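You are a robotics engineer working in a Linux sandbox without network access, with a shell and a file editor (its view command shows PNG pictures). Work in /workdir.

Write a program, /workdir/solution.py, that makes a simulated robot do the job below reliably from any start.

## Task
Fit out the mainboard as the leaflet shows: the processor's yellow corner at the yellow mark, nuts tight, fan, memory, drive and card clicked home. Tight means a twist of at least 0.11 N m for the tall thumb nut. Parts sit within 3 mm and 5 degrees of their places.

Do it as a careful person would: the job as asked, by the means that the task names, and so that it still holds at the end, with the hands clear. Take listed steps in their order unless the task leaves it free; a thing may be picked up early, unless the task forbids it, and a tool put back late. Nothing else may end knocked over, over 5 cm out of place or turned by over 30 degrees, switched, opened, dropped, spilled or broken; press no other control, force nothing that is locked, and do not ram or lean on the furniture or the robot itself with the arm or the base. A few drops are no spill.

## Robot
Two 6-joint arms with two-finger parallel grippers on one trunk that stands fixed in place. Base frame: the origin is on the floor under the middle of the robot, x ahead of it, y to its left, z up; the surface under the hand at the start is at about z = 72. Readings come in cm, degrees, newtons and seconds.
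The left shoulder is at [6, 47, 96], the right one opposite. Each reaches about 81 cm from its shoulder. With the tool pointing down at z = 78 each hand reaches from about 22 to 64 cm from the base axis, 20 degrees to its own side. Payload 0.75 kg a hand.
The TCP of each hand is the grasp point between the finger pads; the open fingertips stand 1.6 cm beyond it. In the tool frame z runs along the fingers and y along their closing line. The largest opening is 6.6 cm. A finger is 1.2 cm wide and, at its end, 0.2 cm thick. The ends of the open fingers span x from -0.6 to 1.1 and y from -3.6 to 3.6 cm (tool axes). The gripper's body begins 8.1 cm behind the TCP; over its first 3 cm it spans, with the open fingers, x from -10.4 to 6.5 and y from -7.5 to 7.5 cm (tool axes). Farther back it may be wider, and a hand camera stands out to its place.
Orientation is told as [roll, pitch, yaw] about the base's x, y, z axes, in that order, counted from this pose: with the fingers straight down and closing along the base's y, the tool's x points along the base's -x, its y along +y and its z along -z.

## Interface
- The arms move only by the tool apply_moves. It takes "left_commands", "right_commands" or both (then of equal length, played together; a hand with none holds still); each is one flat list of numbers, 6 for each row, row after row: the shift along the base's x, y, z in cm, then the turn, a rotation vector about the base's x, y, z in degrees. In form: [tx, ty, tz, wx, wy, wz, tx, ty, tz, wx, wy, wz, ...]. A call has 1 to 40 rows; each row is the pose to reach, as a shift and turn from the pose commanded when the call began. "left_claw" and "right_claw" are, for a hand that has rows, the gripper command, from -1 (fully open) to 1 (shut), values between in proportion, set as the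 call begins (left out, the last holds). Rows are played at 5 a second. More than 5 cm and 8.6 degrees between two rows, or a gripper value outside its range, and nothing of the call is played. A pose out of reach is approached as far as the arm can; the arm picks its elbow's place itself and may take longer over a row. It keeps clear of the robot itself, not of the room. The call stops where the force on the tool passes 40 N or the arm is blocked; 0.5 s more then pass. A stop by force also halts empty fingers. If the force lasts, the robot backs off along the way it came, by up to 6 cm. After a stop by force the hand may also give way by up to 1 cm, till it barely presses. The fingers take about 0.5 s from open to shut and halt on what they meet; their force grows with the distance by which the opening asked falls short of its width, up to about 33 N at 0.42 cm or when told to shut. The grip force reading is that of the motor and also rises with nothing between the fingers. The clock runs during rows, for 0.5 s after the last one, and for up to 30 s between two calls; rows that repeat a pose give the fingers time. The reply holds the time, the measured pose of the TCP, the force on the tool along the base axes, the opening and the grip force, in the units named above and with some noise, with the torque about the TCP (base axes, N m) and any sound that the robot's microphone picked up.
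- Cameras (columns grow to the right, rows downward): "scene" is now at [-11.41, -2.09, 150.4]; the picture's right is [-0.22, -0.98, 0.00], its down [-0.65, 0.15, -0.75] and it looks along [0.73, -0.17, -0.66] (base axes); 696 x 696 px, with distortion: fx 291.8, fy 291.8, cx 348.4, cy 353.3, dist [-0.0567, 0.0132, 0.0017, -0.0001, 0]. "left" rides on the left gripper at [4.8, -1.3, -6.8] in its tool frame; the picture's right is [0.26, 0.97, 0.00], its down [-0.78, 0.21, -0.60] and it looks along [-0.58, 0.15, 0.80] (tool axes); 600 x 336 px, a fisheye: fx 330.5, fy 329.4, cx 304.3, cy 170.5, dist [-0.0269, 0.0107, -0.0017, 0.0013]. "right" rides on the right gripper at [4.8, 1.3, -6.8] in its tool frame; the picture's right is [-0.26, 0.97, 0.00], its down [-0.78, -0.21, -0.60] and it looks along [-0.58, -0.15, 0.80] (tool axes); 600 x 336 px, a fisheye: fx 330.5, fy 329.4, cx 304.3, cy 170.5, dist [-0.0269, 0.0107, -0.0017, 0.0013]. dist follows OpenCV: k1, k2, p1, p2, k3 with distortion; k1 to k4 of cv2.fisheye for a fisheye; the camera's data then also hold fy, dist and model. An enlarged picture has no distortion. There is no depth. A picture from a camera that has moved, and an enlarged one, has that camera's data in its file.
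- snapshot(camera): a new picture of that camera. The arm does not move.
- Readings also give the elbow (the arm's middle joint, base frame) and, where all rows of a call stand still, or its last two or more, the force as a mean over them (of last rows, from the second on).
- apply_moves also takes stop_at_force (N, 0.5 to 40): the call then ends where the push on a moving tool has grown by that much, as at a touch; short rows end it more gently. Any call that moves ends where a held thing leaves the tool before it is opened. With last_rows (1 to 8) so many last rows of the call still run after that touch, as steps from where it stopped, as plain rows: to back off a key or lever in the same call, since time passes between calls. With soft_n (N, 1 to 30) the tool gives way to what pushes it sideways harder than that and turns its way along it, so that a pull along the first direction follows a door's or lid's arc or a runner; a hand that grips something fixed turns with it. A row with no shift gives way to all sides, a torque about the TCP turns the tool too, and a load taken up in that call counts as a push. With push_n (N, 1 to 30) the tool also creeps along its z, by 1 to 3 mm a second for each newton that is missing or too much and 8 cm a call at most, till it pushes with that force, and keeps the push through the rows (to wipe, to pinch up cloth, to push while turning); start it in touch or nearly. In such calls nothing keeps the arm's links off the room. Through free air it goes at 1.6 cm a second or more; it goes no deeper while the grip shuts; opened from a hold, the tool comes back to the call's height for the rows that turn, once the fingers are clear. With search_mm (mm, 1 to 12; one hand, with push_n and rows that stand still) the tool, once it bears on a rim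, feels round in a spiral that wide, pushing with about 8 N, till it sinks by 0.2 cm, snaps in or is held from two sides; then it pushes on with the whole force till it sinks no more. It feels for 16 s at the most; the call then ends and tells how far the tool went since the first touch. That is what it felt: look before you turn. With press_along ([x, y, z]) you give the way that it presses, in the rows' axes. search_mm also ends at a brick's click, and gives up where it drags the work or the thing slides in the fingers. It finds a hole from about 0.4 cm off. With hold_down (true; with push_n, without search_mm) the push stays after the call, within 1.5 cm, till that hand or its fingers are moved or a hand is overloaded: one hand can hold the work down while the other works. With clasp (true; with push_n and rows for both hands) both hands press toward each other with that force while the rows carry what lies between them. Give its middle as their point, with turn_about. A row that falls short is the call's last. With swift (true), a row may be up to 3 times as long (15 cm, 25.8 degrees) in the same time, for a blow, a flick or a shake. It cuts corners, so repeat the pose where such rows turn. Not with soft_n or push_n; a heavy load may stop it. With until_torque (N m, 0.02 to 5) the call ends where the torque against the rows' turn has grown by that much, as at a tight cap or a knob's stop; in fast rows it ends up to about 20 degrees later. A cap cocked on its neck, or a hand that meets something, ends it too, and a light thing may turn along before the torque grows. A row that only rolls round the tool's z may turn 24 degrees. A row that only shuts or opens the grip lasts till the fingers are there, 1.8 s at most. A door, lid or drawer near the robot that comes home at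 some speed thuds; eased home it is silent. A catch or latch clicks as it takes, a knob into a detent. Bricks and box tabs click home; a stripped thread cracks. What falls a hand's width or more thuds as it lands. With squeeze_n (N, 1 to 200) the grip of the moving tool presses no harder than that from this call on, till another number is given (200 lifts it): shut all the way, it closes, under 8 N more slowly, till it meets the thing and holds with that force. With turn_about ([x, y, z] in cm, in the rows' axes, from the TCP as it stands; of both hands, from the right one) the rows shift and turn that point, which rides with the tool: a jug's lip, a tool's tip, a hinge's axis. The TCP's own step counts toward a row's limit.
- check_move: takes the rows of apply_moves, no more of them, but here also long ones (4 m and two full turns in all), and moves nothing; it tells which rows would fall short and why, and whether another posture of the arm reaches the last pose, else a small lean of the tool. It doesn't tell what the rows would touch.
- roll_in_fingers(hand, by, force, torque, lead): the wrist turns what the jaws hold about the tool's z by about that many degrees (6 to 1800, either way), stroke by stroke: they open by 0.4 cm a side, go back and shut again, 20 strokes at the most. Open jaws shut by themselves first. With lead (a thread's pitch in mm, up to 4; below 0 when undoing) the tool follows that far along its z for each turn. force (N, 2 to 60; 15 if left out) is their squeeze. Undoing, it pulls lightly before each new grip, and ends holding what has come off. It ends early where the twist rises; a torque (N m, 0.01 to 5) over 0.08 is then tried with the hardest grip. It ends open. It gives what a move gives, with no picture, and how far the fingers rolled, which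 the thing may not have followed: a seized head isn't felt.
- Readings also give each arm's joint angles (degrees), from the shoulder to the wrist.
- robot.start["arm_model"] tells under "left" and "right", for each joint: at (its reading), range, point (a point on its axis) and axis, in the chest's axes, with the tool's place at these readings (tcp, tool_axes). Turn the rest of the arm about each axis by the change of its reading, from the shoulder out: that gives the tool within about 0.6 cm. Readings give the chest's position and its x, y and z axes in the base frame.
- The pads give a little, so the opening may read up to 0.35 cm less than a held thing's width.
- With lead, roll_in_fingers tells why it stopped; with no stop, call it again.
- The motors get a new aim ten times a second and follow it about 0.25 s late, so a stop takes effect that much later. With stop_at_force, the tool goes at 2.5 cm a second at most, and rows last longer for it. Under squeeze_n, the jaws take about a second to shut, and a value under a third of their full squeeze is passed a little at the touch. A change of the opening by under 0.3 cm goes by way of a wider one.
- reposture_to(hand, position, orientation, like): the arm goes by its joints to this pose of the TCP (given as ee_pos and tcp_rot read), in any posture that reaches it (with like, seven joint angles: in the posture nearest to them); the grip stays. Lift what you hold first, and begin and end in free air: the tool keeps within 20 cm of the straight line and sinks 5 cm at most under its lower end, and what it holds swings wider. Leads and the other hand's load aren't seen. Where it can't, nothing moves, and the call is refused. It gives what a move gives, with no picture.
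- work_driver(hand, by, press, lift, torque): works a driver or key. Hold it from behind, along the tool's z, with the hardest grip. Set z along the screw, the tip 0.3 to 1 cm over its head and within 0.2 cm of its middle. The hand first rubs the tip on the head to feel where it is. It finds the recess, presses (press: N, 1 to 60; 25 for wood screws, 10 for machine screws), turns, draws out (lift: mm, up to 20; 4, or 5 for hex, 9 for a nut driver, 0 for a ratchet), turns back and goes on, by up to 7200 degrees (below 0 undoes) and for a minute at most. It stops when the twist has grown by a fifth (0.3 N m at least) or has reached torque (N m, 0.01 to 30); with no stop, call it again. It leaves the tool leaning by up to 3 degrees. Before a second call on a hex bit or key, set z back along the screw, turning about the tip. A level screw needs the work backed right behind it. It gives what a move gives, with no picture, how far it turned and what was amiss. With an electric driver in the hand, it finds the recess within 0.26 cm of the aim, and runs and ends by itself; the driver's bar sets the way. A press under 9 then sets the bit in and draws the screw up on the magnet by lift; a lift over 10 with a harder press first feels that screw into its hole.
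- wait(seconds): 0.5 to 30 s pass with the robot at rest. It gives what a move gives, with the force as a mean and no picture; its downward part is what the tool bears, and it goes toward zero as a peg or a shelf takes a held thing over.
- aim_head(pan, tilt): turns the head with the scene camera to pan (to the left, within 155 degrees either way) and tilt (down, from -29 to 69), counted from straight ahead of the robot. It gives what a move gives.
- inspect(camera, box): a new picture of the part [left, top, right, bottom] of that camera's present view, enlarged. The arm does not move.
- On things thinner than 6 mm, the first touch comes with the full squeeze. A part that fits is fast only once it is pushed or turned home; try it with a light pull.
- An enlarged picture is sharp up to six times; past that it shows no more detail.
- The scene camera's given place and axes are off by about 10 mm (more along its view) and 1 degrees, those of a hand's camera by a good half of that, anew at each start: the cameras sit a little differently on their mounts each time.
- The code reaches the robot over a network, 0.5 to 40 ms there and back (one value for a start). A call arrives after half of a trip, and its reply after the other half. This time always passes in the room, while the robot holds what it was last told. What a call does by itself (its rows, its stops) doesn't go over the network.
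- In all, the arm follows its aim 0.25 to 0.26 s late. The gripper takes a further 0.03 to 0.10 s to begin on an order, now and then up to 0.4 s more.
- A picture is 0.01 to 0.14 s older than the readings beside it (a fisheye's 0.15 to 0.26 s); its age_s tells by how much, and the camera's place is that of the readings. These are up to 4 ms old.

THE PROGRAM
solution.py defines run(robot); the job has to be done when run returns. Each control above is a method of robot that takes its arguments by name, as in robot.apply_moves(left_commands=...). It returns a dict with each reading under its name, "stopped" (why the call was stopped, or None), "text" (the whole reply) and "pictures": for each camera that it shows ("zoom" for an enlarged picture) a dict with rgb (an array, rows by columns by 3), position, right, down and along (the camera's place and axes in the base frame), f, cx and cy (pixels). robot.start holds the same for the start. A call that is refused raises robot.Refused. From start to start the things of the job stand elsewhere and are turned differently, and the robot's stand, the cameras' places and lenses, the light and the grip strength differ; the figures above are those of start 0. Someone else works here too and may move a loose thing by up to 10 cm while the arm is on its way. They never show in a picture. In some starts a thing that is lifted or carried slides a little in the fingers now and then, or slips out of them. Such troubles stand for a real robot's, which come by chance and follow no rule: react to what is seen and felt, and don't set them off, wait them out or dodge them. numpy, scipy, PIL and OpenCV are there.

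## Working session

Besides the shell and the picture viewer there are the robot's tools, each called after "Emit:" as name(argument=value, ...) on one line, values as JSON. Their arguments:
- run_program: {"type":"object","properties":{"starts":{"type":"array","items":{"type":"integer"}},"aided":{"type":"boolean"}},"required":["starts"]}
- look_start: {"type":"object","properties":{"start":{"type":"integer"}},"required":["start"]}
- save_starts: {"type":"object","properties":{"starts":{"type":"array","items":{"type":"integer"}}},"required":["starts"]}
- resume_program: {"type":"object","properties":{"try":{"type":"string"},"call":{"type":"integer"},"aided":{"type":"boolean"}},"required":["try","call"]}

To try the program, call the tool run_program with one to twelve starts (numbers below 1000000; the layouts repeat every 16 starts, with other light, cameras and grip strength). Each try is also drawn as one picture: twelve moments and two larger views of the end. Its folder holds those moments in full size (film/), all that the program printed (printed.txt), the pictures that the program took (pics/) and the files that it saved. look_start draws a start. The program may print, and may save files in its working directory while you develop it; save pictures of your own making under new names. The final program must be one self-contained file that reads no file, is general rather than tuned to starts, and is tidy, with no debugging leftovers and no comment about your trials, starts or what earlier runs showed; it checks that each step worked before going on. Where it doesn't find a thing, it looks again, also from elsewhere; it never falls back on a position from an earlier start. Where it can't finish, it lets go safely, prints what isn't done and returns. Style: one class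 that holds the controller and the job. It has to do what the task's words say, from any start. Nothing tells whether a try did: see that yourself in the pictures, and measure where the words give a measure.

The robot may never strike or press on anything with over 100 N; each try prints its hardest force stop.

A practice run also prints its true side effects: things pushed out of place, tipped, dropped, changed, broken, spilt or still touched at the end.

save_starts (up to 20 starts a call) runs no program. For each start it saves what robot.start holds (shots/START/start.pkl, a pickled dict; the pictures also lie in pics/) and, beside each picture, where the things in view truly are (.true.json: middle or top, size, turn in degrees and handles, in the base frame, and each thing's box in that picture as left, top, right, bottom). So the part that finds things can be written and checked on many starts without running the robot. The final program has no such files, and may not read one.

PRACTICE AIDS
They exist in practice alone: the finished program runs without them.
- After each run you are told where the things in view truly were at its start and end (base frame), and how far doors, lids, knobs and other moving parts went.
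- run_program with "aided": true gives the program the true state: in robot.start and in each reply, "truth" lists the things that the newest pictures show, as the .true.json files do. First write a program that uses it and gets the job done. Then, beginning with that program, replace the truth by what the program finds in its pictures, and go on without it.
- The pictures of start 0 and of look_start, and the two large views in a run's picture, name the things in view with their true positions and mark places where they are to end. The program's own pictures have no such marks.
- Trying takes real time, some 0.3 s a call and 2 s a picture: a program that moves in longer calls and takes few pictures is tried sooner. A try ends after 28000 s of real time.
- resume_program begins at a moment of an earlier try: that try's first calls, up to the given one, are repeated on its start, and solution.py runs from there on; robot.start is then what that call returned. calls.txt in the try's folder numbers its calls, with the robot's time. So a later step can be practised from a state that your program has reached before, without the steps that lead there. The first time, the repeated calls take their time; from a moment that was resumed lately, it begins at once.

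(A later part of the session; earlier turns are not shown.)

```bash
cd /workdir; for r in 45 32 49; do echo == $r; grep -v "    follow" runs/043_start$r/log.txt | grep "PLAN\|MISHAP\|stance 161\|stance 20\|stroke\|screw\|SLID\|apply_moves" | cut -c1-200 | head -90; done
```

```text
== 45
[20 51s] PLAN processor left 5.3 pitch 25 0 skew 0.0 True False
[44 91s] PLAN heatsink left 4.1 pitch 25 0 skew 0.0 True False
[65 134s] PLAN nut left 2.2 pitch -20 0 skew 0.0 True False
[79 162s] apply_moves ['stopped in row 7 (left hand): the held thing left the tool; the commanded pose is now the measured one']
[80 163s] MISHAP the fingers lost their hold
[87 170s] PLAN nut left 2.2 pitch -20 0 skew 0.0 True False
[103 209s] apply_moves ["left hand out of reach, approached as far as the arm can: row 6 (row 6: the arm can't take that pose from this posture; short by 0.3 cm and 1.0 degrees)"]
[104 210s] MISHAP out of reach
[119 235s] MISHAP the fingers lost their hold
== 32
[20 48s] PLAN processor right 4.6 pitch 25 0 skew 0.0 True False
[41 99s] apply_moves ['the right tool went since the first touch: [-0.4, 0.84, 0.03]']
[44 100s] MISHAP the processor doesn't go home
[58 132s] apply_moves ['the right tool went since the first touch: [-0.63, 0.67, 0.0]']
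[61 133s] MISHAP the processor doesn't go home
[73 158s] apply_moves ['the right tool went since the first touch: [-0.13, 0.93, 0.02]']
[76 160s] MISHAP the processor doesn't go home
[88 180s] PLAN processor right 4.6 pitch 25 0 skew 0.0 True False
[108 218s] PLAN heatsink left 14.4 pitch -15 0 skew 0.0 False False
[126 254s] PLAN heatsink right 8.7 pitch 40 -1.4 skew 0.0 True False
[147 298s] PLAN nut right 1.8 pitch -15 0 skew 0.0 True False
[167 333s] checkpoint screw
[167 333s] stance 161 right [180   6 216] 11.0 [36. 65. 33. -5. 79. -1.]
[173 353s] stroke 78 twist 0.027 astray [-0.09  0.01 -0.07] [-0.07 -0.1   0.12] [-0.02 -0.01  0.  ] tilt -9 1.63 9.9 
[176 357s] stroke 78 twist 0.089 astray [0.04 0.09 0.04] [-0.09 -0.12  0.11] [-0.02 -0.03  0.  ] tilt -9 1.65 11.3 
[179 361s] stroke 78 twist 0.023 astray [ 0.04  0.08 -0.1 ] [-0.06 -0.09  0.19] [-0.03 -0.05  0.  ] tilt -9 1.66 12.7 
[182 366s] stroke 78 twist 0.001 astray [ 0.07  0.1  -0.12] [-0.04 -0.06  0.12] [-0.04 -0.06  0.  ] tilt -9 1.66 11.8 
[185 370s] stroke 78 twist 0.073 astray [-0.06  0.11 -0.16] [-0.04 -0.06  0.13] [-0.03 -0.05  0.  ] tilt -9 1.64 12.4 
[188 375s] stroke 78 twist -0.008 astray [-0.1  -0.02 -0.12] [-0.   -0.02  0.13] [-0.03 -0.05  0.  ] tilt -9 1.66 12.3 
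[191 379s] stroke 78 twist 0.011 astray [-0.03  0.07 -0.09] [-0.02 -0.05  0.1 ] [-0.03 -0.04  0.  ] tilt -9 1.62 11.5 
[194 384s] stroke 78 twist 0.012 astray [-0.14  0.05 -0.13] [-0.03 -0.04  0.09] [-0.02 -0.04  0.  ] tilt -9 1.66 11.6 
[197 388s] stroke 78 twist 0.032 astray [-0.13  0.05 -0.24] [-0.06 -0.09  0.25] [-0.03 -0.04  0.  ] tilt -9 1.66 12.6 
[200 392s] stroke 78 twist 0.053 astray [-0.03  0.12 -0.23] [-0.04 -0.08  0.26] [-0.02 -0.05  0.  ] tilt -9 1.63 11.3 
[203 396s] stroke 78 twist 0.035 astray [-0.09  0.01 -0.3 ] [-0.02 -0.04  0.15] [-0.01 -0.05  0.  ] tilt -9 1.67 12.6 
[207 404s] stroke 78 twist 0.097 astray [-0.24  0.07 -0.33] [ 0.04 -0.01  0.1 ] [-0.02 -0.05  0.  ] tilt -8 1.61 10.5 
[211 410s] stroke 78 twist -0.015 astray [-0.21  0.01 -0.3 ] [-0.07 -0.07  0.01] [-0.02 -0.05  0.  ] tilt -8 1.62 11.2 
[214 414s] stroke 78 twist 0.04 astray [-0.06  0.14 -0.08] [-0.06 -0.1   0.16] [-0.02 -0.04  0.  ] tilt -8 1.67 10.2 
[217 419s] stroke 78 twist 0.069 astray [ 0.1   0.11 -0.08] [-0.05 -0.07  0.13] [-0.03 -0.05  0.  ] tilt -8 1.65 12.4 
[220 423s] stroke 78 twist 0.08 astray [-0.11  0.02 -0.28] [-0.01 -0.09  0.19] [-0.02 -0.04  0.  ] tilt -7 1.61 11.1 
[223 428s] stroke 78 twist 0.021 astray [ 0.01  0.12 -0.23] [-0.12 -0.12  0.07] [-0.03 -0.07  0.  ] tilt -8 1.61 10.6 
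[226 432s] stroke 78 twist 0.039 astray [-0.05  0.03 -0.11] [-0.05 -0.05  0.15] [-0.03 -0.06  0.  ] tilt -7 1.62 10.0 
[228 435s] screw 1209 [0]
[228 435s] stance 161 right [180   6 216] 25.8 [36. 67. 29. -6. 82. -1.]
[234 450s] stroke 78 twist 0.046 astray [ 0.07  0.09 -0.05] [-0.   -0.06  0.16] [-0.04 -0.02  0.  ] tilt -9 1.65 10.5 
[237 454s] stroke 78 twist 0.022 astray [-0.05  0.07 -0.21] [-0.02 -0.07  0.12] [-0.03 -0.04  0.  ] tilt -9 1.63 12.1 
[240 459s] stroke 78 twist 0.044 astray [-0.04  0.03 -0.09] [-0.03 -0.06  0.08] [-0.02 -0.05  0.  ] tilt -9 1.67 11.1 
[243 464s] stroke 78 twist 0.071 astray [-0.09 -0.   -0.21] [ 0.01 -0.03  0.12] [-0.03 -0.05  0.  ] tilt -9 1.61 10.1 
[246 468s] stroke 78 twist 0.031 astray [-0.13  0.11 -0.26] [ 0.01 -0.05  0.13] [-0.04 -0.06  0.  ] tilt -9 1.69 9.9 
[250 475s] stroke 78 twist 0.059 astray [-0.17 -0.03 -0.32] [ 0.04 -0.    0.11] [-0.03 -0.06  0.  ] tilt -9 1.65 11.2 
[253 480s] stroke 78 twist 0.053 astray [-0.07  0.02 -0.14] [ 0.01 -0.03  0.14] [-0.03 -0.06  0.  ] tilt -9 1.6 12.2 
[256 485s] stroke 78 twist 0.082 astray [-0.08  0.1  -0.18] [-0.   -0.08  0.19] [-0.03 -0.06  0.  ] tilt -9 1.59 9.7 
[259 489s] stroke 78 twist 0.034 astray [-0.01  0.04 -0.19] [ 0.03 -0.02  0.17] [-0.03 -0.07  0.  ] tilt -9 1.61 10.0 
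[262 494s] stroke 78 twist 0.049 astray [ 0.03  0.08 -0.17] [-0.06 -0.09  0.17] [-0.04 -0.07  0.  ] tilt -9 1.61 11.1 
[265 498s] stroke 78 twist 0.042 astray [ 0.01  0.02 -0.09] [-0.03 -0.07  0.15] [-0.05 -0.07  0.  ] tilt -9 1.6 12.1 
[268 503s] stroke 78 twist 0.057 astray [-0.1   0.03 -0.2 ] [ 0.01 -0.03  0.22] [-0.03 -0.06  0.  ] tilt -9 1.58 12.1 
[271 507s] stroke 78 twist -0.003 astray [-0.03  0.01 -0.25] [-0.02 -0.05  0.08] [-0.04 -0.06  0.  ] tilt -9 1.63 9.7 
[274 511s] stroke 78 twist 0.017 astray [-0.03  0.03 -0.19] [ 0.06 -0.03  0.19] [-0.04 -0.06  0.  ] tilt -9 1.6 9.7 
[277 515s] stroke 78 twist 0.024 astray [-0.    0.02 -0.28] [ 0.02 -0.04  0.15] [-0.03 -0.07  0.  ] tilt -9 1.64 10.3 
[280 520s] stroke 78 twist 0.074 astray [-0.03  0.04 -0.2 ] [ 0.01 -0.02  0.26] [-0.02 -0.07  0.  ] tilt -9 1.62 10.0 
[282 523s] screw 0 [0]
[282 523s] stance 20 right [225  15 192] 10.0 [ 34.  55.  54.   1.  59. -25.]
[288 538s] stroke 38 twist 0.039 astray [-0.12 -0.03 -0.24] [0.12 0.06 0.2 ] [-0.02  0.01  0.  ] tilt 0 1.49 33.1 
[291 543s] stroke 38 twist 0.093 astray [ 0.01 -0.01 -0.02] [-0.03 -0.02  0.  ] [-0.01 -0.    0.  ] tilt 0 1.5 33.1 
[294 548s] stroke 38 twist 0.064 astray [-0.09 -0.08 -0.26] [ 0.   -0.02  0.09] [-0. -0.  0.] tilt 0 1.5 33.3 
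[297 553s] stroke 38 twist 0.075 astray [ 0.   -0.01 -0.02] [-0.06 -0.09 -0.04] [-0.02 -0.    0.  ] tilt 0 1.49 33.0 
[300 558s] stroke 38 twist 0.085 astray [-0.09 -0.08 -0.15] [ 0.03 -0.01  0.05] [-0.01 -0.01  0.  ] tilt 0 1.47 32.6 
[303 562s] stroke 38 twist 0.124 astray [-0.09 -0.05 -0.13] [-0.02 -0.04  0.06] [-0.01 -0.01  0.  ] tilt 0 1.49 32.8 
[306 567s] stroke 38 twist 0.08 astray [-0.02 -0.03 -0.02] [-0.1  -0.09 -0.03] [ 0.01 -0.01  0.  ] tilt 0 1.49 32.8 
[309 573s] stroke 38 twist 0.143 astray [-0.12 -0.04 -0.23] [ 0.03 -0.01  0.09] [ 0.   -0.01  0.  ] tilt 0 1.49 33.1 
[312 578s] stroke 38 twist 0.175 astray [-0.06 -0.   -0.15] [-0.04 -0.06  0.04] [-0.01 -0.01  0.  ] tilt 0 1.46 32.7 
[314 582s] screw 0 [0.   0.13]
[314 582s] PLAN nut right 3.7 pitch -25 0 skew 0.0 True False
[334 613s] SLID [-0.02 -0.   -0.    0.    0.   -0.18] [-0.1   0.04 -0.    0.    0.   -0.25]
[334 613s] checkpoint screw
[334 613s] stance 161 right [210   6 180] 2.0 [28. 51. 60. -1. 64. -4.]
[336 617s] SLID [ 0.01 -0.01  0.    0.   -0.    0.13] [-0.09  0.02 -0.    0.    0.   -0.12]
[340 626s] stroke 287 twist -0.007 astray [-0.05  0.06  0.07] [ 0.01  0.07 -0.07] [-0.01 -0.05  0.  ] tilt 4 1.55 10.1 
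[343 634s] stroke 287 twist 0.012 astray [-0.13 -0.02  0.01] [ 0.02  0.06 -0.03] [-0.01 -0.03  0.  ] tilt 4 1.54 8.6 
[346 642s] stroke 287 twist 0.019 astray [-0.07  0.01 -0.11] [0.02 0.03 0.07] [-0.01 -0.    0.  ] tilt 3 1.52 8.9 
[349 650s] stroke 287 twist -0.005 astray [-0.08  0.05 -0.14] [0.02 0.03 0.06] [-0.01 -0.01  0.  ] tilt 4 1.57 8.4 
[352 658s] stroke 287 twist 0.028 astray [-0.16 -0.03 -0.16] [0.03 0.1  0.08] [-0.   -0.01  0.  ] tilt 4 1.55 9.0 
[355 665s] stroke 287 twist -0.003 astray [-0.16 -0.05 -0.22] [0.01 0.05 0.1 ] [-0.01 -0.01  0.  ] tilt 4 1.53 9.3 
[358 672s] stroke 287 twist 0.012 astray [-0.13 -0.07 -0.23] [ 0.   -0.06  0.17] [-0.01 -0.    0.  ] tilt 3 1.53 9.1 
[363 683s] stroke 287 twist 0.037 astray [-0.14 -0.06 -0.32] [-0.02 -0.    0.13] [0.01 0.   0.  ] tilt 4 1.55 9.0 
[366 692s] stroke 287 twist -0.045 astray [ 0.04  0.03 -0.13] [ 0.   -0.03  0.11] [-0.01 -0.01  0.  ] tilt 4 1.55 9.1 
[368 695s] screw 0 [0]
[368 695s] stance 20 right [225   6 180] 8.5 [ 28.  51.  60.   0.  65. -19.]
[370 701s] SLID [-0.02  0.   -0.   -0.   -0.    0.14] [-0.11  0.02 -0.    0.    0.    0.02]
[374 708s] stroke 37 twist 0.089 astray [ 0.1  -0.05 -0.05] [-0.04 -0.01  0.02] [-0.01  0.    0.  ] tilt 0 1.44 33.4 
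[377 713s] stroke 37 twist 0.073 astray [ 0.03 -0.01 -0.13] [ 0.01 -0.    0.12] [-0.03  0.02  0.  ] tilt 0 1.46 33.1 
[380 718s] stroke 37 twist 0.202 astray [ 0.07 -0.01 -0.05] [-0.03 -0.01  0.07] [-0.03  0.01  0.  ] tilt 0 1.47 33.1 
[383 722s] stroke 37 twist 0.178 astray [-0.01 -0.01 -0.13] [0.14 0.04 0.1 ] [-0.03  0.02  0.  ] tilt 0 1.46 32.7 
[386 727s] stroke 37 twist 0.152 astray [ 0.02 -0.04 -0.14] [0.09 0.07 0.17] [-0.03  0.01  0.  ] tilt 0 1.44 32.8 
[388 730s] screw 0 [0.   0.15]
[388 730s] PLAN nut left 5.8 pitch -15 0 skew 0.0 False False
[406 763s] PLAN nut right 1.0 pitch 5 0 skew 0.0 True False
[428 814s] checkpoint screw
[428 814s] stance 161 right [225   3 180] 1.9 [38. 52. 58. -2. 69. -8.]
[434 830s] stroke 322 twist -0.038 astray [ 0.    0.04 -0.23] [-0.02 -0.01  0.13] [ 0.01 -0.01  0.  ] tilt 1 1.52 9.2 
[437 839s] stroke 322 twist 0.04 astray [-0.16 -0.02 -0.19] [0.02 0.06 0.2 ] [-0.01  0.01  0.  ] tilt 1 1.5 8.4 
== 49
[20 56s] PLAN processor left 6.7 pitch 5 0 skew 0.0 False False
[38 94s] PLAN processor left 7.2 pitch 5 0 skew 0.0 False False
[55 120s] PLAN processor right 3.2 pitch -10 0 skew 0.0 True False
[67 153s] apply_moves ['stopped in row 20 (right hand): the held thing left the tool; the commanded pose is now the measured one']
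[68 154s] MISHAP stopped in row 20 (right hand): the held thing left the tool; the commanded pose is now the measured one
[75 161s] PLAN processor right 2.6 pitch 10 0 skew 0.0 True False
[97 206s] PLAN heatsink left 8.6 pitch 30 -1.4 skew 0.0 True False
[123 261s] PLAN nut right 3.2 pitch -25 0 skew 0.0 True False
[150 313s] checkpoint screw
[157 329s] stroke 55 twist -0.024 astray [0.07 0.05 0.06] [ 0.11 -0.02 -0.05] [-0.15  0.01  0.  ] tilt 7 1.63 11.5 
[160 333s] stroke 55 twist 0.064 astray [0.05 0.12 0.05] [-0.08 -0.06 -0.05] [-0.05 -0.03  0.  ] tilt 8 1.61 10.7 
[163 337s] stroke 55 twist 0.039 astray [0.16 0.09 0.06] [-0.02 -0.04 -0.01] [-0.05 -0.02  0.  ] tilt 8 1.67 12.4 
[166 341s] stroke 55 twist 0.037 astray [0.13 0.01 0.  ] [-0.03  0.    0.06] [-0.04 -0.02  0.  ] tilt 8 1.66 11.6 
[169 346s] stroke 55 twist 0.081 astray [ 0.1   0.13 -0.06] [ 0.   -0.    0.05] [-0.04 -0.    0.  ] tilt 8 1.66 10.9 
[172 350s] stroke 55 twist 0.021 astray [ 0.14 -0.07 -0.07] [-0.   -0.03  0.09] [-0.05 -0.    0.  ] tilt 8 1.66 11.1 
[175 354s] stroke 55 twist 0.034 astray [ 0.11 -0.01 -0.1 ] [ 0.01 -0.02  0.12] [-0.06 -0.01  0.  ] tilt 8 1.62 11.1 
[178 359s] stroke 55 twist 0.075 astray [ 0.18  0.03 -0.01] [-0.    0.02  0.06] [-0.05 -0.01  0.  ] tilt 8 1.63 12.0 
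[181 363s] stroke 55 twist 0.087 astray [ 0.1   0.03 -0.05] [0.04 0.02 0.04] [-0.04 -0.    0.  ] tilt 8 1.65 11.8 
[184 367s] stroke 55 twist 0.05 astray [ 0.09 -0.03 -0.12] [ 0.04 -0.01  0.18] [-0.06 -0.    0.  ] tilt 8 1.64 10.4 
[187 372s] stroke 55 twist -0.013 astray [ 0.11 -0.04 -0.09] [ 0.   -0.01  0.08] [-0.06 -0.01  0.  ] tilt 8 1.64 10.4 
[190 377s] stroke 55 twist 0.001 astray [ 0.03  0.04 -0.08] [-0.04 -0.03  0.01] [-0.06 -0.01  0.  ] tilt 8 1.65 12.1 
[193 381s] stroke 55 twist -0.008 astray [ 0.01 -0.03 -0.02] [0.07 0.04 0.02] [-0.05 -0.01  0.  ] tilt 8 1.63 9.4 
[196 386s] stroke 55 twist 0.043 astray [-0.06 -0.11 -0.06] [0.14 0.06 0.19] [-0.05 -0.01  0.  ] tilt 8 1.6 11.4 
[199 390s] stroke 55 twist 0.023 astray [ 0.11  0.03 -0.01] [0.11 0.07 0.12] [-0.06 -0.01  0.  ] tilt 8 1.64 11.3 
[202 394s] stroke 55 twist 0.03 astray [-0.   -0.02 -0.16] [0.12 0.05 0.19] [-0.05 -0.01  0.  ] tilt 8 1.66 11.0 
[205 398s] stroke 55 twist 0.07 astray [ 0.12  0.03 -0.11] [ 0.03 -0.01  0.23] [-0.06 -0.01  0.  ] tilt 8 1.61 10.1 
[208 403s] stroke 55 twist 0.125 astray [ 0.05  0.04 -0.2 ] [0.06 0.02 0.25] [-0.05 -0.02  0.  ] tilt 8 1.64 9.7 
[210 406s] screw 1626 [0]
[218 423s] stroke 55 twist 0.087 astray [0.11 0.08 0.04] [-0.02 -0.03 -0.15] [ 0. -0.  0.] tilt 8 1.63 11.8 
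[221 428s] stroke 55 twist 0.009 astray [-0.03 -0.03  0.11] [ 0.05  0.04 -0.14] [ 0.01 -0.    0.  ] tilt 8 1.63 10.5 
[224 432s] stroke 55 twist 0.047 astray [ 0.07 -0.03  0.18] [ 0.06  0.03 -0.12] [-0. -0.  0.] tilt 8 1.65 10.0 
[227 437s] stroke 55 twist 0.044 astray [ 0.09 -0.04  0.09] [0.09 0.06 0.02] [-0. -0.  0.] tilt 8 1.66 10.3 
[230 442s] stroke 55 twist 0.021 astray [-0.01 -0.04 -0.03] [0.14 0.06 0.09] [-0.02 -0.    0.  ] tilt 8 1.63 10.2 
[233 446s] stroke 55 twist 0.031 astray [0.08 0.04 0.04] [0.06 0.04 0.02] [-0.   -0.01  0.  ] tilt 8 1.64 11.9 
[236 450s] stroke 55 twist 0.028 astray [ 0.02  0.01 -0.01] [0.09 0.05 0.04] [ 0.01 -0.01  0.  ] tilt 8 1.65 10.1 
[239 454s] stroke 55 twist 0.018 astray [ 0.03 -0.   -0.04] [0.08 0.01 0.1 ] [-0.   -0.01  0.  ] tilt 8 1.62 11.9 
[242 458s] stroke 55 twist -0.004 astray [0.1  0.1  0.06] [0.09 0.06 0.09] [ 0.02 -0.02  0.  ] tilt 8 1.65 11.7 
[245 463s] stroke 55 twist 0.036 astray [-0.01 -0.06 -0.11] [0.11 0.06 0.12] [ 0.   -0.01  0.  ] tilt 8 1.64 11.2 
[248 467s] stroke 55 twist 0.048 astray [ 0.   -0.07 -0.16] [0.11 0.04 0.19] [ 0.01 -0.01  0.  ] tilt 8 1.66 9.7 
[251 471s] stroke 55 twist -0.001 astray [-0.04 -0.08 -0.19] [0.19 0.12 0.19] [-0.01 -0.02  0.  ] tilt 8 1.61 11.4 
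[254 476s] stroke 55 twist 0.063 astray [-0.01 -0.01 -0.16] [0.09 0.04 0.21] [-0.01 -0.02  0.  ] tilt 8 1.61 11.6 
[257 480s] stroke 55 twist 0.067 astray [-0.05  0.02 -0.23] [0.14 0.08 0.23] [-0.01 -0.02  0.  ] tilt 7 1.59 10.7 
[260 485s] stroke 55 twist 0.118 astray [-0.07  0.11 -0.22] [0.09 0.06 0.28] [ 0.01 -0.02  0.  ] tilt 7 1.59 9.9 
[263 489s] stroke 55 twist 0.084 astray [-0.01 -0.05 -0.28] [0.16 0.05 0.21] [-0.01 -0.01  0.  ] tilt 8 1.63 10.8 
[266 494s] stroke 55 twist 0.128 astray [-0.04 -0.06 -0.25] [0.09 0.05 0.26] [-0.   -0.03  0.  ] tilt 7 1.57 10.9 
[269 498s] stroke 55 twist 0.001 astray [-0.02 -0.02 -0.17] [0.18 0.09 0.31] [ 0.01 -0.02  0.  ] tilt 7 1.61 9.4 
[271 501s] screw 682 [0]
[277 515s] stroke 55 twist -0.002 astray [ 0.06  0.   -0.07] [ 0.03 -0.01  0.12] [ 0.02 -0.    0.  ] tilt 8 1.61 10.3 
[280 520s] stroke 55 twist 0.014 astray [ 0.13  0.01 -0.12] [-0.03 -0.02  0.12] [ 0.02 -0.01  0.  ] tilt 8 1.61 11.0 
[283 524s] stroke 55 twist 0.001 astray [ 0.05  0.06 -0.14] [-0.03 -0.05  0.17] [ 0.01 -0.01  0.  ] tilt 8 1.61 9.8 
[286 528s] stroke 55 twist 0.043 astray [ 0.07 -0.   -0.18] [ 0.02 -0.02  0.27] [ 0.   -0.01  0.  ] tilt 8 1.6 9.2 
[289 532s] stroke 55 twist 0.07 astray [ 0.02  0.08 -0.16] [-0.04 -0.03  0.23] [ 0.02 -0.02  0.  ] tilt 8 1.6 11.3 
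[292 536s] stroke 55 twist 0.006 astray [ 0.11  0.06 -0.1 ] [-0.   -0.01  0.11] [ 0.02 -0.01  0.  ] tilt 8 1.63 10.7 
[295 541s] stroke 55 twist 0.113 astray [ 0.06 -0.06 -0.22] [0.06 0.   0.24] [ 0.01 -0.01  0.  ] tilt 8 1.58 11.1 
[298 546s] stroke 55 twist 0.048 astray [ 0.07  0.05 -0.2 ] [0.07 0.01 0.19] [-0.   -0.02  0.  ] tilt 8 1.58 10.4 
[301 551s] stroke 55 twist -0.005 astray [-0.02 -0.02 -0.21] [0.09 0.05 0.18] [ 0.01 -0.02  0.  ] tilt 8 1.6 9.8 
[304 556s] stroke 55 twist 0.065 astray [ 0.05  0.03 -0.2 ] [0.1  0.03 0.31] [ 0.01 -0.02  0.  ] tilt 7 1.56 9.8 
[307 560s] stroke 55 twist 0.055 astray [-0.05  0.04 -0.21] [0.07 0.03 0.29] [ 0.02 -0.03  0.  ] tilt 8 1.58 10.2 
[311 566s] stroke 55 twist 0.135 astray [-0.01 -0.11 -0.35] [-0.    0.02 -0.01] [ 0.03 -0.02  0.  ] tilt 8 1.63 10.2 
[314 571s] stroke 55 twist 0.134 astray [0.   0.08 0.01] [0.03 0.02 0.03] [ 0.03 -0.01  0.  ] tilt 8 1.61 8.9 
[316 575s] screw 0 [0]
[316 575s] stance 20 right [240  18 180] 10.6 [ 44.  56.  51.   5.  54. -19.]
[322 585s] stroke 38 twist 0.067 astray [-0.16 -0.14 -0.18] [0.06 0.06 0.16] [-0.01  0.    0.  ] tilt 0 1.44 31.8 
[328 595s] stroke 38 twist 0.072 astray [-0.21 -0.15 -0.31] [-0.12 -0.13 -0.07] [-0.02  0.01  0.  ] tilt 0 1.46 31.8 
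[331 600s] stroke 38 twist 0.078 astray [-0.11 -0.08 -0.16] [-0.02 -0.01  0.11] [-0.02  0.    0.  ] tilt 0 1.49 31.9 
[334 604s] stroke 38 twist 0.08 astray [-0.11 -0.09 -0.16] [-0.04 -0.02  0.1 ] [0. 0. 0.] tilt 0 1.49 32.2 
[337 609s] stroke 38 twist 0.121 astray [-0.03 -0.01 -0.05] [-0.09 -0.09 -0.02] [-0.01  0.01  0.  ] tilt 0 1.47 31.9 
[340 614s] stroke 38 twist 0.158 astray [-0.16 -0.07 -0.28] [0.04 0.02 0.16] [-0.01  0.01  0.  ] tilt 0 1.49 32.2 
[343 619s] stroke 38 twist 0.073 astray [-0.02 -0.12 -0.04] [-0.01  0.02 -0.03] [ 0. -0.  0.] tilt 0 1.46 32.2 
[346 624s] stroke 38 twist 0.079 astray [-0.07 -0.1  -0.2 ] [0.   0.02 0.09] [-0.01  0.01  0.  ] tilt 0 1.51 32.3 
[349 629s] stroke 38 twist 0.133 astray [-0.08 -0.13 -0.15] [-0.    0.02  0.08] [-0.01  0.01  0.  ] tilt 0 1.49 32.2 
[352 634s] stroke 38 twist 0.134 astray [-0.06 -0.15 -0.15] [0.01 0.   0.05] [-0.02  0.01  0.  ] tilt 0 1.49 31.7 
[355 638s] stroke 38 twist 0.144 astray [ 0.02 -0.1   0.01] [-0.04 -0.05 -0.04] [-0.02  0.01  0.  ] tilt 0 1.48 31.7 
[357 642s] screw 0 [0.   0.12]
[357 642s] PLAN nut left 5.5 pitch 5 0 skew 0.0 False False
[365 662s] apply_moves ['stopped in row 9 (left hand): the held thing left the tool; the commanded pose is now the measured one']
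[366 663s] MISHAP stopped in row 9 (left hand): the held thing left the tool; the commanded pose is now the measured one
[373 668s] PLAN nut left 5.5 pitch 0 0 skew 0.0 False False
[390 704s] PLAN nut right 1.1 pitch 5 0 skew 0.0 True False
[393 719s] SLID [ 0.04 -0.03 -0.    0.    0.    0.15] [ 0.05  0.02 -0.    0.    0.    0.04]
[414 759s] checkpoint screw
[414 759s] stance 161 right [225   6 180] 2.1 [40. 52. 58. -1. 63. -6.]
[422 779s] stroke 287 twist -0.017 astray [-0.11 -0.04 -0.24] [-0.02  0.02  0.17] [ 0.   -0.03  0.  ] tilt 3 1.58 8.2 
[425 786s] stroke 287 twist 0.065 astray [ 0.06  0.05 -0.13] [ 0.   -0.05  0.22] [-0.   -0.04  0.  ] tilt 3 1.55 9.8 
[428 794s] stroke 287 twist -0.009 astray [ 0.14  0.06 -0.09] [-0.02 -0.01  0.05] [ 0.   -0.04  0.  ] tilt 4 1.53 9.0 
[431 801s] stroke 287 twist 0.033 astray [-0.07  0.06 -0.1 ] [-0.01  0.02  0.17] [-0.   -0.04  0.  ] tilt 4 1.57 8.0 
[434 809s] stroke 287 twist 0.001 astray [-0.05  0.05 -0.21] [-0.01  0.07  0.28] [-0.01 -0.05  0.  ] tilt 4 1.53 10.0 
[437 816s] stroke 287 twist 0.025 astray [-0.09  0.19 -0.26] [-0.01 -0.05  0.24] [-0.01 -0.05  0.  ] tilt 4 1.53 9.2 
[440 824s] stroke 287 twist 0.008 astray [-0.02  0.13 -0.21] [-0.01 -0.01  0.22] [-0.   -0.04  0.  ] tilt 4 1.54 9.1 
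[444 834s] stroke 287 twist 0.082 astray [-0.06  0.11 -0.35] [-0.02 -0.11  0.11] [-0.01 -0.04  0.  ] tilt 4 1.56 8.7 
```

```bash
cd /workdir; grep -l "until_torque" -r dev src* tools runs/*/calls.txt 2>/dev/null | head -20; ls dev; ls runs; sed -n '/def stance/,/# ---.* the job/p' src_bak_0630/g_handle.py
```

```text
ba.py
exp_head.py
fake.py
found_0.pkl
found_1.pkl
found_10.pkl
found_11.pkl
found_12.pkl
found_13.pkl
found_14.pkl
found_15.pkl
found_2.pkl
found_3.pkl
found_4.pkl
found_5.pkl
found_6.pkl
found_7.pkl
found_8.pkl
found_9.pkl
harness.py
kin_obs.pkl
lib.py
obs_board.pkl
par.json
resume.py
scene_poses.pkl
sfm.py
survey.pkl
t1.py
t10.py
t11.py
t12.py
t13.py
t14.py
t15.py
t16.py
t17.py
t18.py
t19.py
t2.py
t20.py
t21.py
t22.py
t23.py
t24.py
t25.py
t26.py
t27.py
t28.py
t29.py
t3.py
t30.py
t31.py
t32.py
t33.py
t34.py
t35.py
t4.py
t40.py
t41.py
t42.py
t5.py
t50.py
t51.py
t52.py
t53.py
t6.py
t7.py
t8.py
t9.py
views.pkl
002_start0
003_start1
003_start10
003_start11
003_start14
003_start15
003_start2
003_start4
003_start5
003_start6
003_start7
003_start8
003_start9
004_start3
005_start12
005_start13
006_start3
007_start4
008_start12
009_start7
010_start7
011_start7
012_start12
013_start12
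014_start3
015_start3
016_start3
017_start3
018_start3
019_start3
020_start3
021_start3
022_start3
023_start3
024_start3
025_start3
026_start3
027_start16
027_start17
027_start18
027_start19
027_start20
027_start21
027_start22
027_start23
028_start24
028_start25
028_start26
028_start27
028_start28
028_start29
028_start30
028_start31
029_start3
030_start3
031_start3
032_start3
033_start3
034_start3
035_start3
036_start3
037_start3
038_start3
039_start3
040_start33
041_start34
042_start43
043_start32
043_start45
043_start47
043_start49
    def stance(self, thing, height, span):
        """How best to pinch a nut at a height and roll by the span either way, clear of the heatsink."""
        rolls = np.array([pose(turn=angle * Z) for angle in np.linspace(-span, span, 3 + span // 16)]) @ pose(-PINCH)
        angles = np.array([(way, lean, roll) for lean in range(0, 39, 3) for way in range(0, 360 if lean else 1, 15)
                           for roll in range(0, 360, 12)])
        poses, lean = np.tile(np.eye(4), (len(angles), 1, 1)), angles[:, 1]
        poses[:, :3, :3] = Rotation.from_euler('ZYZ', angles, degrees=True).as_matrix() @ DOWN
        poses[:, :3, 3] = thing.pose[:3, 3] + np.outer(height - lean / 90, Z)
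        costs = np.array([np.where(np.abs(self.joints(hand, poses)[0][:, 5]) + span < 172, 2 * self.reach_cost(hand, poses), np.inf)
                          + 1.5 * (hand is not self.move.hand) for hand in self.hands])
        costs += (lean / 15) ** 2 + 20 * poses[:, 2, 1] ** 2 * (span < 90) + 150 / span
        costs += 99 * (lean < getattr(self, 'least_lean', 0))  #DEV
        for h, k in zip(*np.unravel_index(np.argsort(costs, None)[:np.isfinite(costs).sum()], costs.shape)):
            if self.clearance(np.concatenate([place(T, gripper_points(NUT_GAP)) for T in poses[k] @ rolls]), thing) > 0.2:
                self.say('stance', span, self.hands[h].side, angles[k], round(costs[h, k], 1), self.joints(self.hands[h], poses[k])[0].round())  #DEV
                return Record(cost=costs[h, k], hand=self.hands[h], pose=poses[k] @ pose(-PINCH), span=span, lean=lean[k])
        return Record(cost=np.inf)

    def swivel(self, hand, centre, angle, step=24):
        """Rolls the last joint to an angle, while the wrist keeps the fingers round the upright through a point."""
        path = np.tile(hand.q, (int(abs(angle - hand.q[5]) / step) + 2, 1))
        path[:, 5] = np.linspace(hand.q[5], angle, len(path))
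        for q in path:
            T = self.tool(hand, q)
            slopes = (lever(T[:3, :3] @ PINCH) @ jacobian(hand.arm, q))[:2, 3:5]
            q[3:5] += np.linalg.solve(slopes, (centre - place(T, PINCH))[:2])
        rows = [np.r_[hand.row[:3], row[3:]] for row in self.lead_rows(hand, path, False)[0]]
        self.command([(hand, rows[:1] * (2 * (hand.gap > 0)) + rows[1:-3])], swift=True)

    def feel_centre(self, hand, centre):
        """A nut's centre, corrected by where the fingers that are shut on it have gone."""
        if not 1.25 < self.reply[hand.side + '_finger_gap'] < 2.15:
            raise RuntimeError('the fingers slid off the nut')
        across = unit(self.tool(hand)[:3, 1] * [1, 1, 0])
        return centre + 0.7 * across * ((place(self.tool(hand), PINCH) - centre) @ across)

    def strokes(self, thing, height, spans, angle, step):
        """Turns a nut by an angle, in strokes of the handiest of the spans and by so many degrees a row.

        For each stroke it gives the hand's roll, how far a free nut follows that, and the twist at the end."""
        stance = min((self.stance(thing, height, span) for span in spans), key=lambda stance: stance.cost)
        if np.isinf(stance.cost):
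            raise RuntimeError('no hand can turn the nut')
        hand, centre, count = stance.hand, place(stance.pose, PINCH), int(np.ceil(angle / 2 / stance.span))
        self.move.hand, hand.gap, middle = hand, NUT_GAP, self.joints(hand, stance.pose)[0][5]
        self.travel(hand, shifted(stance.pose, 3 * Z))
        self.look(hand, centre + [(x, y, -3) for x, y in square(5, 5)])
        self.come_down(hand, stance.pose, PINCH, (.2, .2, .3))
        for _ in range(count):
            hand.gap = NUT_GAP
            self.swivel(hand, centre, middle - hand.arm.sense * angle / count / 2)
            astray = centre - place(self.tool(hand), PINCH)
            if np.linalg.norm(astray) > 0.35:
                self.come_down(hand, shifted(self.tool(hand), astray), PINCH, (.2, .2, .3))
            self.set_gap(hand, 0)
            centre = self.feel_centre(hand, centre)
            self.swivel(hand, centre, middle + hand.arm.sense * angle / count / 2, step)
            twist = -self.read_tool(hand.side)[:3, 2] @ self.reply[hand.side + '_wrist_torque']
            prying = 0.022 * self.reply[hand.side + '_grip_force'] * np.sin(stance.lean * DEG) ** 2
            self.say('stroke', round(angle / count), 'twist', round(twist, 3), round(prying, 3), 'astray', astray, place(self.tool(hand), PINCH) - centre, centre - place(stance.pose, PINCH), self.reply[hand.side + '_finger_gap'], self.reply[hand.side + '_grip_force'], self.nut_truth(thing) if stance.span < 30 else '')  #DEV
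            yield angle / count, angle / count * np.cos(stance.lean * DEG), twist - prying
            centre = self.feel_centre(hand, centre)

    def leave_nut(self, thing):
        hand = self.move.hand
        self.set_gap(hand, NUT_GAP)
        self.doubt_board(0.12)
        self.slide(hand, shifted(self.tool(hand), max(thing.pose[2, 3] + 5 - place(self.tool(hand), TIP)[2], 0.5) * Z))

    def screw_down(self, thing):
        """Runs a nut down by its top in long strokes; then, with a deeper grip and short ones, till the twist shows it tight."""
        if getattr(self, 'no_screw', 0): return  #DEV
        standing, rolled, turned, twists, tight = thing.pose, 0, 0, [], False
        thing.pose = shifted(standing, -SCREW_TRAVEL * Z)
        for _ in range(7):
            try:
                if rolled < RUN_DOWN - 100:
                    for roll, turn, _ in self.strokes(thing, 3.2, (161, 70, 40, 20), RUN_DOWN - rolled, 24):
                        rolled, turned = rolled + roll, turned + turn
                    self.leave_nut(thing)
                for roll, turn, twist in self.strokes(thing, 2.5, (20,), 640, 7):
                    turned, twists = turned + turn, twists[-7:] + [twist]
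                    tight = turned > RUN_DOWN + 520 + 2000 * (1 - turn / roll) and np.mean(twists) > TIGHT
                    if tight or turned > RUN_DOWN + 950:
                        break
            except Exception as mishap:
                print(f'Tightening a nut: {mishap}')
                self.say('MISHAP', mishap if isinstance(mishap, RuntimeError) else traceback.format_exc())  #DEV
                self.take_over(self.move.hand)
            self.leave_nut(thing)
            if tight or turned > RUN_DOWN + 950:
                break
            if turned < 700:
                thing.done, thing.pose = False, standing
                self.travel(self.move.hand, self.vantage(self.move.hand, place(standing, 2 * Z), 14))
                self.sight(self.move.hand, thing, .3, 1, 2)
                thing.done, thing.pose = True, shifted(standing, -SCREW_TRAVEL * Z)
        self.say('tight', tight, turned, np.round(twists, 2))  #DEV
        if not tight:
            print("The twist doesn't show for sure that a nut is tight.")

    # ------------------------------------------------------------ the job
```

```bash
cd /workdir; cat src/c_models.py | head -143; cat dev/resume.py; ls runs/043_start47 | head -30; grep checkpoint runs/043_start*/log.txt
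```

```text
# ---------------------------------------------------------------- the kit (cm; colours are RGB and 1 if matt, 0 if shiny)

GREEN, BLUE, BLACK, GREY = (35, 100, 65, 1), (85, 115, 150, 1), (35, 35, 35, 1), (85, 85, 85, 1)
WHITE, YELLOW, RED, METAL = (215, 212, 205, 1), (230, 175, 25, 1), (150, 35, 35, 1), (170, 170, 170, 0)
BRASS, NAVY, ORANGE, AZURE = (185, 160, 55, 1), (25, 55, 150, 1), (225, 145, 30, 1), (45, 115, 205, 1)
SCARLET, SLATE, ALLOY = (190, 50, 25, 1), (62, 62, 72, 1), (175, 175, 178, 1)

TABLE, KIT_TOP, BOARD_TOP = 72, 1.2, 3.2
SOCKET, STUDS, CARD_SLOT, DRIVE_PORT = (2.6, 1.4), (3, 3.9), (-6.8, 3), (-8, -6)
MEMORY_SLOTS = (1.6, -6.8), (1.6, -9.2)
PEDESTAL, DRIVE_HOLDER, CARD_HOLDER = (-3.3, 19), (-7.8, -35), (4.25, -24.55)
STICK_HOLDERS = (-10.3, -23.5), (-5.3, -23.5)
CUPS = [(-10.8, 20 + 4.2 * k) for k in range(4)]
HOLDERS = np.array([*CUPS, *STICK_HOLDERS, DRIVE_HOLDER, CARD_HOLDER])
REGIONS = [np.array([-3, y, KIT_TOP]) for y in (0, 29, -29)]
TIP, OPEN = np.array([.36, 0, 1.5]), 6.6


def slot(half_length, half_width, height, lip, groove, colour):
    """A connector along x: two walls whose inner sides slope down to a groove."""
    wall = [(groove, 0), (half_width, 0), (half_width, height), (lip, height), (groove, height - 1.5 * (lip - groove))]
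    wall = moved([prism(wall, (-half_length, half_length), colour)], turn=np.c_[Y, Z, X])
    ends = copies([box(0.08, groove, (0, height - 0.05), colour)], [(k * (half_length - 0.08), 0) for k in (1, -1)])
    return wall + moved(wall, turn=180 * Z) + ends


def corner_guides(outer, inner, start, z, colour):
    """Four angle pieces round a square."""
    pair = [box((start, outer), (inner, outer), z, colour), box((inner, outer), (start, inner), z, colour)]
    return [s for k in range(4) for s in moved(pair, turn=90 * k * Z)]


def square(x, y):
    return [(a * x, b * y) for a in (1, -1) for b in (1, -1)]


def mainboard():
    """The mainboard on its tray; the origin is on the table under its middle."""
    stud = [disc(.355, (0, .96), METAL, 6), disc(.19, (.96, 2.2), METAL)]
    socket = [box(2.2, 2.2, (0, .41), BLACK), *corner_guides(2.2, 1.91, 1, (.41, .68), BLACK)]
    parts = moved(socket + copies(stud, square(*STUDS)), (*SOCKET, 0))
    parts += copies(slot(7, .41, .73, .21, .1, WHITE), MEMORY_SLOTS)
    parts += moved(slot(4.6, .41, .77, .23, .1, NAVY), (*CARD_SLOT, 0), 90 * Z)
    parts += moved(slot(1.09, .54, .76, .35, .22, SCARLET), (*DRIVE_PORT, 0), 90 * Z)
    parts += [prism([(-.65, 4.65), (.56, 4.65), (-.65, 3.44)], (0, .02), YELLOW)]
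    parts += moved([disc(1.1, (0, .33), BLACK), disc(1, (.33, .41), METAL)], (-4, 5, 0))
    parts += [box((-4.9, -2.9), (-2.7, .3), (0, .7), METAL), box((.5, 5.5), (-11.3, -10.5), (0, 1), BLACK)]
    for x, y, half in ((-5, 9, .45), (-7.8, 9.8, .35), (-4, -4.5, .4), (-8.2, -3.6, .3), (-7, -9.5, .5)):
        parts += moved([box(half, half, (0, .1), BLACK)], (x, y, 0))
    parts += copies([box(.39, .39, (0, .58), GREY)], [(8.4, -1.9 + 1.25 * k) for k in range(7)])
    parts += copies([disc(.3, (0, .79), (*BLACK[:3], 0))], [(-.8 + 1.3 * k, 7.9) for k in range(7)])
    parts += copies([disc(.29, (0, .12), METAL)], square(8.9, 10.8))
    for x, height in (((-2.4, -.4), 2.8), ((.5, 2.7), 1.4), ((3.3, 5.3), 2.6), ((5.9, 7.7), 2.8)):
        parts += [box(x, (9.2, 11.4), (0, height), METAL)]
    return [box(10.25, 12.25, (KIT_TOP, 1.9), GREY), box(9.55, 11.45, (BOARD_TOP - .16, BOARD_TOP), GREEN),
            *moved(parts, BOARD_TOP * Z)]


def kit_board():
    """The blue board with its holders, in the mainboard's frame."""
    holders = copies([disc(.89, (0, 1.2), BLACK)], CUPS) + copies([box(1.16, 1.16, (0, 1), BLACK)], [PEDESTAL])
    holders += copies([box(.9, 7.55, (0, .66), BLACK)], STICK_HOLDERS)
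    holders += copies([box(.73, 1.66, (0, .66), BLACK)], [DRIVE_HOLDER])
    holders += copies([box(.92, 5.15, (0, .66), BLACK), box((-1.73, -.52), (-5.8, 4.2), (0, 1.15), BLACK)], [CARD_HOLDER])
    return [box((-14.3, 10.7), 39, (KIT_TOP - .01, KIT_TOP), BLUE), *moved(holders, KIT_TOP * Z)]


def processor():
    return [box(1.872, 1.872, (0, .17), (25, 80, 45, 1)), box(1.605, 1.605, (.17, .46), WHITE),
            prism([(-1.555, 1.555), (-.59, 1.555), (-1.555, .59)], (.46, .47), YELLOW)]


def heatsink():
    plate, fins = .45, 2.42
    return [box(3.7, 4.7, (0, plate), (*ALLOY[:3], 0)), box(2.82, 2.82, (plate, fins), (105, 105, 105, 0)),
            *copies([disc(.29, (plate - .01, plate + .003), (*GREY[:3], 0))], square(*STUDS)),
            *corner_guides(2.82, 2.56, 1.75, (fins, 2.9), BLACK)]


def nut():
    return [disc(.45, (0, 2.5), (115, 100, 35, 1)), disc(.8, (2.5, 3.71), (140, 122, 45, 1)), disc(.71, (3.71, 3.8), BRASS),
            disc(.24, (3.79, 3.803), BLACK)]


def fan():
    frame = square(2.5, 2.28) + square(2.28, 2.5)
    return [prism(frame, (0, 1.5), WHITE), disc(2.36, (1.49, 1.502), (130, 128, 125, 0)),
            disc(.8, (1.49, 1.504), AZURE), *copies([disc(.2, (1.49, 1.503), BLACK)], square(2, 2))]


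def stick():
    """A memory stick along x, its label at -x."""
    rib = [box(.195, .365, (2.93, 3.625), (45, 40, 42, 1))]
    return [box(6.65, .08, (0, .78), BLACK), box(6.57, .35, (.78, 3.61), RED), box((-6.16, -3.78), .365, (2.04, 3.625), WHITE),
            *copies(rib, [(-1.98 + .797 * k, 0) for k in range(11)])]


def drive():
    """The drive, its label toward -x."""
    return [box(.2, .9, (0, .78), BLACK), box(.4, 1.3, (.78, 3.6), AZURE), box(.41, 1.09, (1.27, 3.13), WHITE)]


def card():
    """The graphics card: the origin is under the middle of its contacts, the bracket at +y, the fan toward -x."""
    rotor = [disc(2, (0, .01), (25, 25, 25, 0)), disc(.675, (0, .02), (130, 140, 155, 0))]
    return [box(.08, (-7.08, 7.9), (.65, 6.15), (42, 46, 42, 1)), box(.08, 4.25, (0, .65), (120, 95, 35, 0)),
            box((-1.46, -.08), (-6.6, 5.1), (1.27, 5.92), SLATE), box((-1.215, -.4), (-5.74, 4.12), (5.92, 5.93), ORANGE),
            box((-1.57, .18), (7.9, 8), (.4, 7), METAL), box((-.73, -.08), (6.68, 7.9), (2.79, 4), METAL),
            *moved(rotor, (-1.46, -1.19, 3.5), -90 * Y)]


def fingers(gap):
    """Both fingers, in the tool's frame."""
    tip = [(x, y, 1.5) for x in (-.14, .86) for y in (0, .17)]
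    wedge = np.array(tip + [(x, y, -4) for x in (-2.15, 1.94) for y in (.57, 2.66)])
    root = box((-2.3, 1.93), (.61, 2.72), (-8.1, -4), BLACK)[0]
    bulge = place(pose((1.64, 0, -5), -90 * X), disc(1.09, (.61, 2.72), BLACK, 12)[0])
    return [((corners + gap / 2 * Y) * [1, side, 1], BLACK) for side in (1, -1) for corners in (wedge, root, bulge)]


def gripper(gap):
    """The fingers, and the body behind them with its camera and its motor."""
    return fingers(gap) + [box(3.3, 7.5, (-12, -8.1), BLACK), box((3.3, 6.6), 2.7, (-9.5, -6.3), BLACK),
                           box((-10.6, -3.3), 2.5, (-15, -8.3), BLACK), box(4, 4, (-23, -12), BLACK)]


def surroundings():
    """The table, the bulk of the kit and the mainboard, and the leaflet and whatever else stands behind them."""
    return [box(90, 90, (-9, 0), WHITE), box((-14.3, 10.7), 39, (0, KIT_TOP), BLUE), box(9.55, 11.45, (0, BOARD_TOP), GREEN),
            box((16, 60), 90, (0, 9), WHITE), box((19, 60), 90, (9, 40), WHITE)]


def gripper_points(gap):
    """Points on the outside of a gripper, for collision checks."""
    finger = [(x + k * dx, gap / 2 + y + k * dy, 1.55 - k) for k in (0, .4, .8, 1.3, 2, 3, 4.2, 5.5)
              for x, dx in ((-.2, -.37), (.36, 0), (.92, .2)) for y, dy in ((0, .1), (.2, .45))]
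    finger += [(x, gap / 2 + y, z) for x in (-2.3, 2.8) for y in (.6, 2.7) for z in (-5, -8)]
    body = [(x, y, z) for x in (-3.3, 0, 3.3) for y in np.linspace(-7.5, 7.5, 7) for z in (-8.1, -12)]
    body += [(x, y, z) for x in (4, 6.6) for y in (-2.7, 0, 2.7) for z in (-6.3, -9.5)]
    body += [(x, y, z) for x in (-6, -8.2, -10.6) for y in (-2.5, 0, 2.5) for z in (-8.3, -15)]
    body += [(x, y, -23) for x, y in square(4, 4)]
    return np.r_[finger, np.array(finger) * [1, -1, 1], body]
exec(open('/workdir/dev/harness.py').read())
def run(robot):
    R=Proxy(robot); f=restore(R,'RUN',CALL); f.prepare=lambda: None
    PRE
    f.run(); R.say('wall', time.strftime('%X'))
    pickle.dump(R.log,open('log.pkl','wb'))
calls.txt
film
film.png
log.pkl
log.txt
ov_0022.jpg
ov_0024.jpg
ov_0028.jpg
ov_0030.jpg
ov_0032.jpg
ov_0036.jpg
ov_0040.jpg
ov_0042.jpg
ov_0044.jpg
ov_0050.jpg
ov_0052.jpg
ov_0054.jpg
ov_0060.jpg
ov_0064.jpg
ov_0066.jpg
ov_0068.jpg
ov_0072.jpg
ov_0074.jpg
ov_0076.jpg
ov_0080.jpg
ov_0084.jpg
ov_0156.jpg
ov_0204.jpg
ov_0216.jpg
ov_0236.jpg
runs/043_start32/log.txt:[20 48s] checkpoint processor
runs/043_start32/log.txt:[37 84s] checkpoint lined
runs/043_start32/log.txt:[54 117s] checkpoint lined
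runs/043_start32/log.txt:[69 146s] checkpoint lined
runs/043_start32/log.txt:[101 210s] checkpoint lined
runs/043_start32/log.txt:[108 218s] checkpoint heatsink
runs/043_start32/log.txt:[121 248s] checkpoint lined
runs/043_start32/log.txt:[140 289s] checkpoint lined
runs/043_start32/log.txt:[147 298s] checkpoint nut
runs/043_start32/log.txt:[160 325s] checkpoint lined
runs/043_start32/log.txt:[167 333s] checkpoint screw
runs/043_start32/log.txt:[314 582s] checkpoint nut
runs/043_start32/log.txt:[327 605s] checkpoint lined
runs/043_start32/log.txt:[334 613s] checkpoint screw
runs/043_start32/log.txt:[388 730s] checkpoint nut
runs/043_start32/log.txt:[401 756s] checkpoint lined
runs/043_start32/log.txt:[421 805s] checkpoint lined
runs/043_start32/log.txt:[428 814s] checkpoint screw
runs/043_start32/log.txt:[479 931s] checkpoint nut
runs/043_start32/log.txt:[492 957s] checkpoint lined
runs/043_start32/log.txt:[512 1004s] checkpoint lined
runs/043_start32/log.txt:[519 1012s] checkpoint screw
runs/043_start32/log.txt:[568 1128s] checkpoint fan
runs/043_start32/log.txt:[582 1165s] checkpoint lined
runs/043_start32/log.txt:[602 1212s] checkpoint lined
runs/043_start32/log.txt:[608 1219s] checkpoint stick
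runs/043_start32/log.txt:[622 1253s] checkpoint lined
runs/043_start32/log.txt:[630 1266s] checkpoint stick
runs/043_start32/log.txt:[643 1293s] checkpoint lined
runs/043_start32/log.txt:[648 1298s] checkpoint drive
runs/043_start32/log.txt:[661 1323s] checkpoint lined
runs/043_start32/log.txt:[667 1331s] checkpoint card
runs/043_start45/log.txt:[20 51s] checkpoint processor
runs/043_start45/log.txt:[37 83s] checkpoint lined
runs/043_start45/log.txt:[44 91s] checkpoint heatsink
runs/043_start45/log.txt:[58 126s] checkpoint lined
runs/043_start45/log.txt:[65 134s] checkpoint nut
runs/043_start45/log.txt:[78 161s] checkpoint lined
runs/043_start45/log.txt:[118 232s] checkpoint lined
runs/043_start47/log.txt:[20 55s] checkpoint processor
runs/043_start47/log.txt:[33 82s] checkpoint lined
runs/043_start47/log.txt:[40 90s] checkpoint heatsink
runs/043_start47/log.txt:[57 127s] checkpoint lined
runs/043_start47/log.txt:[64 136s] checkpoint nut
runs/043_start47/log.txt:[77 164s] checkpoint lined
runs/043_start47/log.txt:[84 172s] checkpoint screw
runs/043_start47/log.txt:[262 529s] checkpoint nut
runs/043_start47/log.txt:[283 573s] checkpoint lined
runs/043_start47/log.txt:[294 589s] checkpoint lined
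runs/043_start47/log.txt:[301 597s] checkpoint screw
runs/043_start47/log.txt:[427 844s] checkpoint nut
runs/043_start47/log.txt:[441 879s] checkpoint lined
runs/043_start47/log.txt:[448 887s] checkpoint screw
runs/043_start47/log.txt:[524 1057s] checkpoint screw
runs/043_start47/log.txt:[623 1255s] checkpoint nut
runs/043_start49/log.txt:[20 56s] checkpoint processor
runs/043_start49/log.txt:[33 88s] checkpoint lined
runs/043_start49/log.txt:[50 113s] checkpoint lined
runs/043_start49/log.txt:[90 198s] checkpoint lined
runs/043_start49/log.txt:[97 206s] checkpoint heatsink
runs/043_start49/log.txt:[116 252s] checkpoint lined
runs/043_start49/log.txt:[123 261s] checkpoint nut
runs/043_start49/log.txt:[143 305s] checkpoint lined
runs/043_start49/log.txt:[150 313s] checkpoint screw
runs/043_start49/log.txt:[357 642s] checkpoint nut
runs/043_start49/log.txt:[385 697s] checkpoint lined
runs/043_start49/log.txt:[407 750s] checkpoint lined
runs/043_start49/log.txt:[414 759s] checkpoint screw
runs/043_start49/log.txt:[477 894s] checkpoint nut
runs/043_start49/log.txt:[494 928s] checkpoint lined
runs/043_start49/log.txt:[501 936s] checkpoint screw
runs/043_start49/log.txt:[633 1193s] checkpoint nut
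runs/043_start49/log.txt:[666 1270s] checkpoint lined
runs/043_start49/log.txt:[680 1291s] checkpoint lined
runs/043_start49/log.txt:[687 1299s] checkpoint screw
runs/043_start49/log.txt:[809 1549s] checkpoint fan
runs/043_start49/log.txt:[831 1603s] checkpoint lined
runs/043_start49/log.txt:[837 1611s] checkpoint stick
runs/043_start49/log.txt:[853 1646s] checkpoint lined
runs/043_start49/log.txt:[858 1652s] checkpoint stick
runs/043_start49/log.txt:[873 1683s] checkpoint lined
runs/043_start49/log.txt:[885 1703s] checkpoint lined
```

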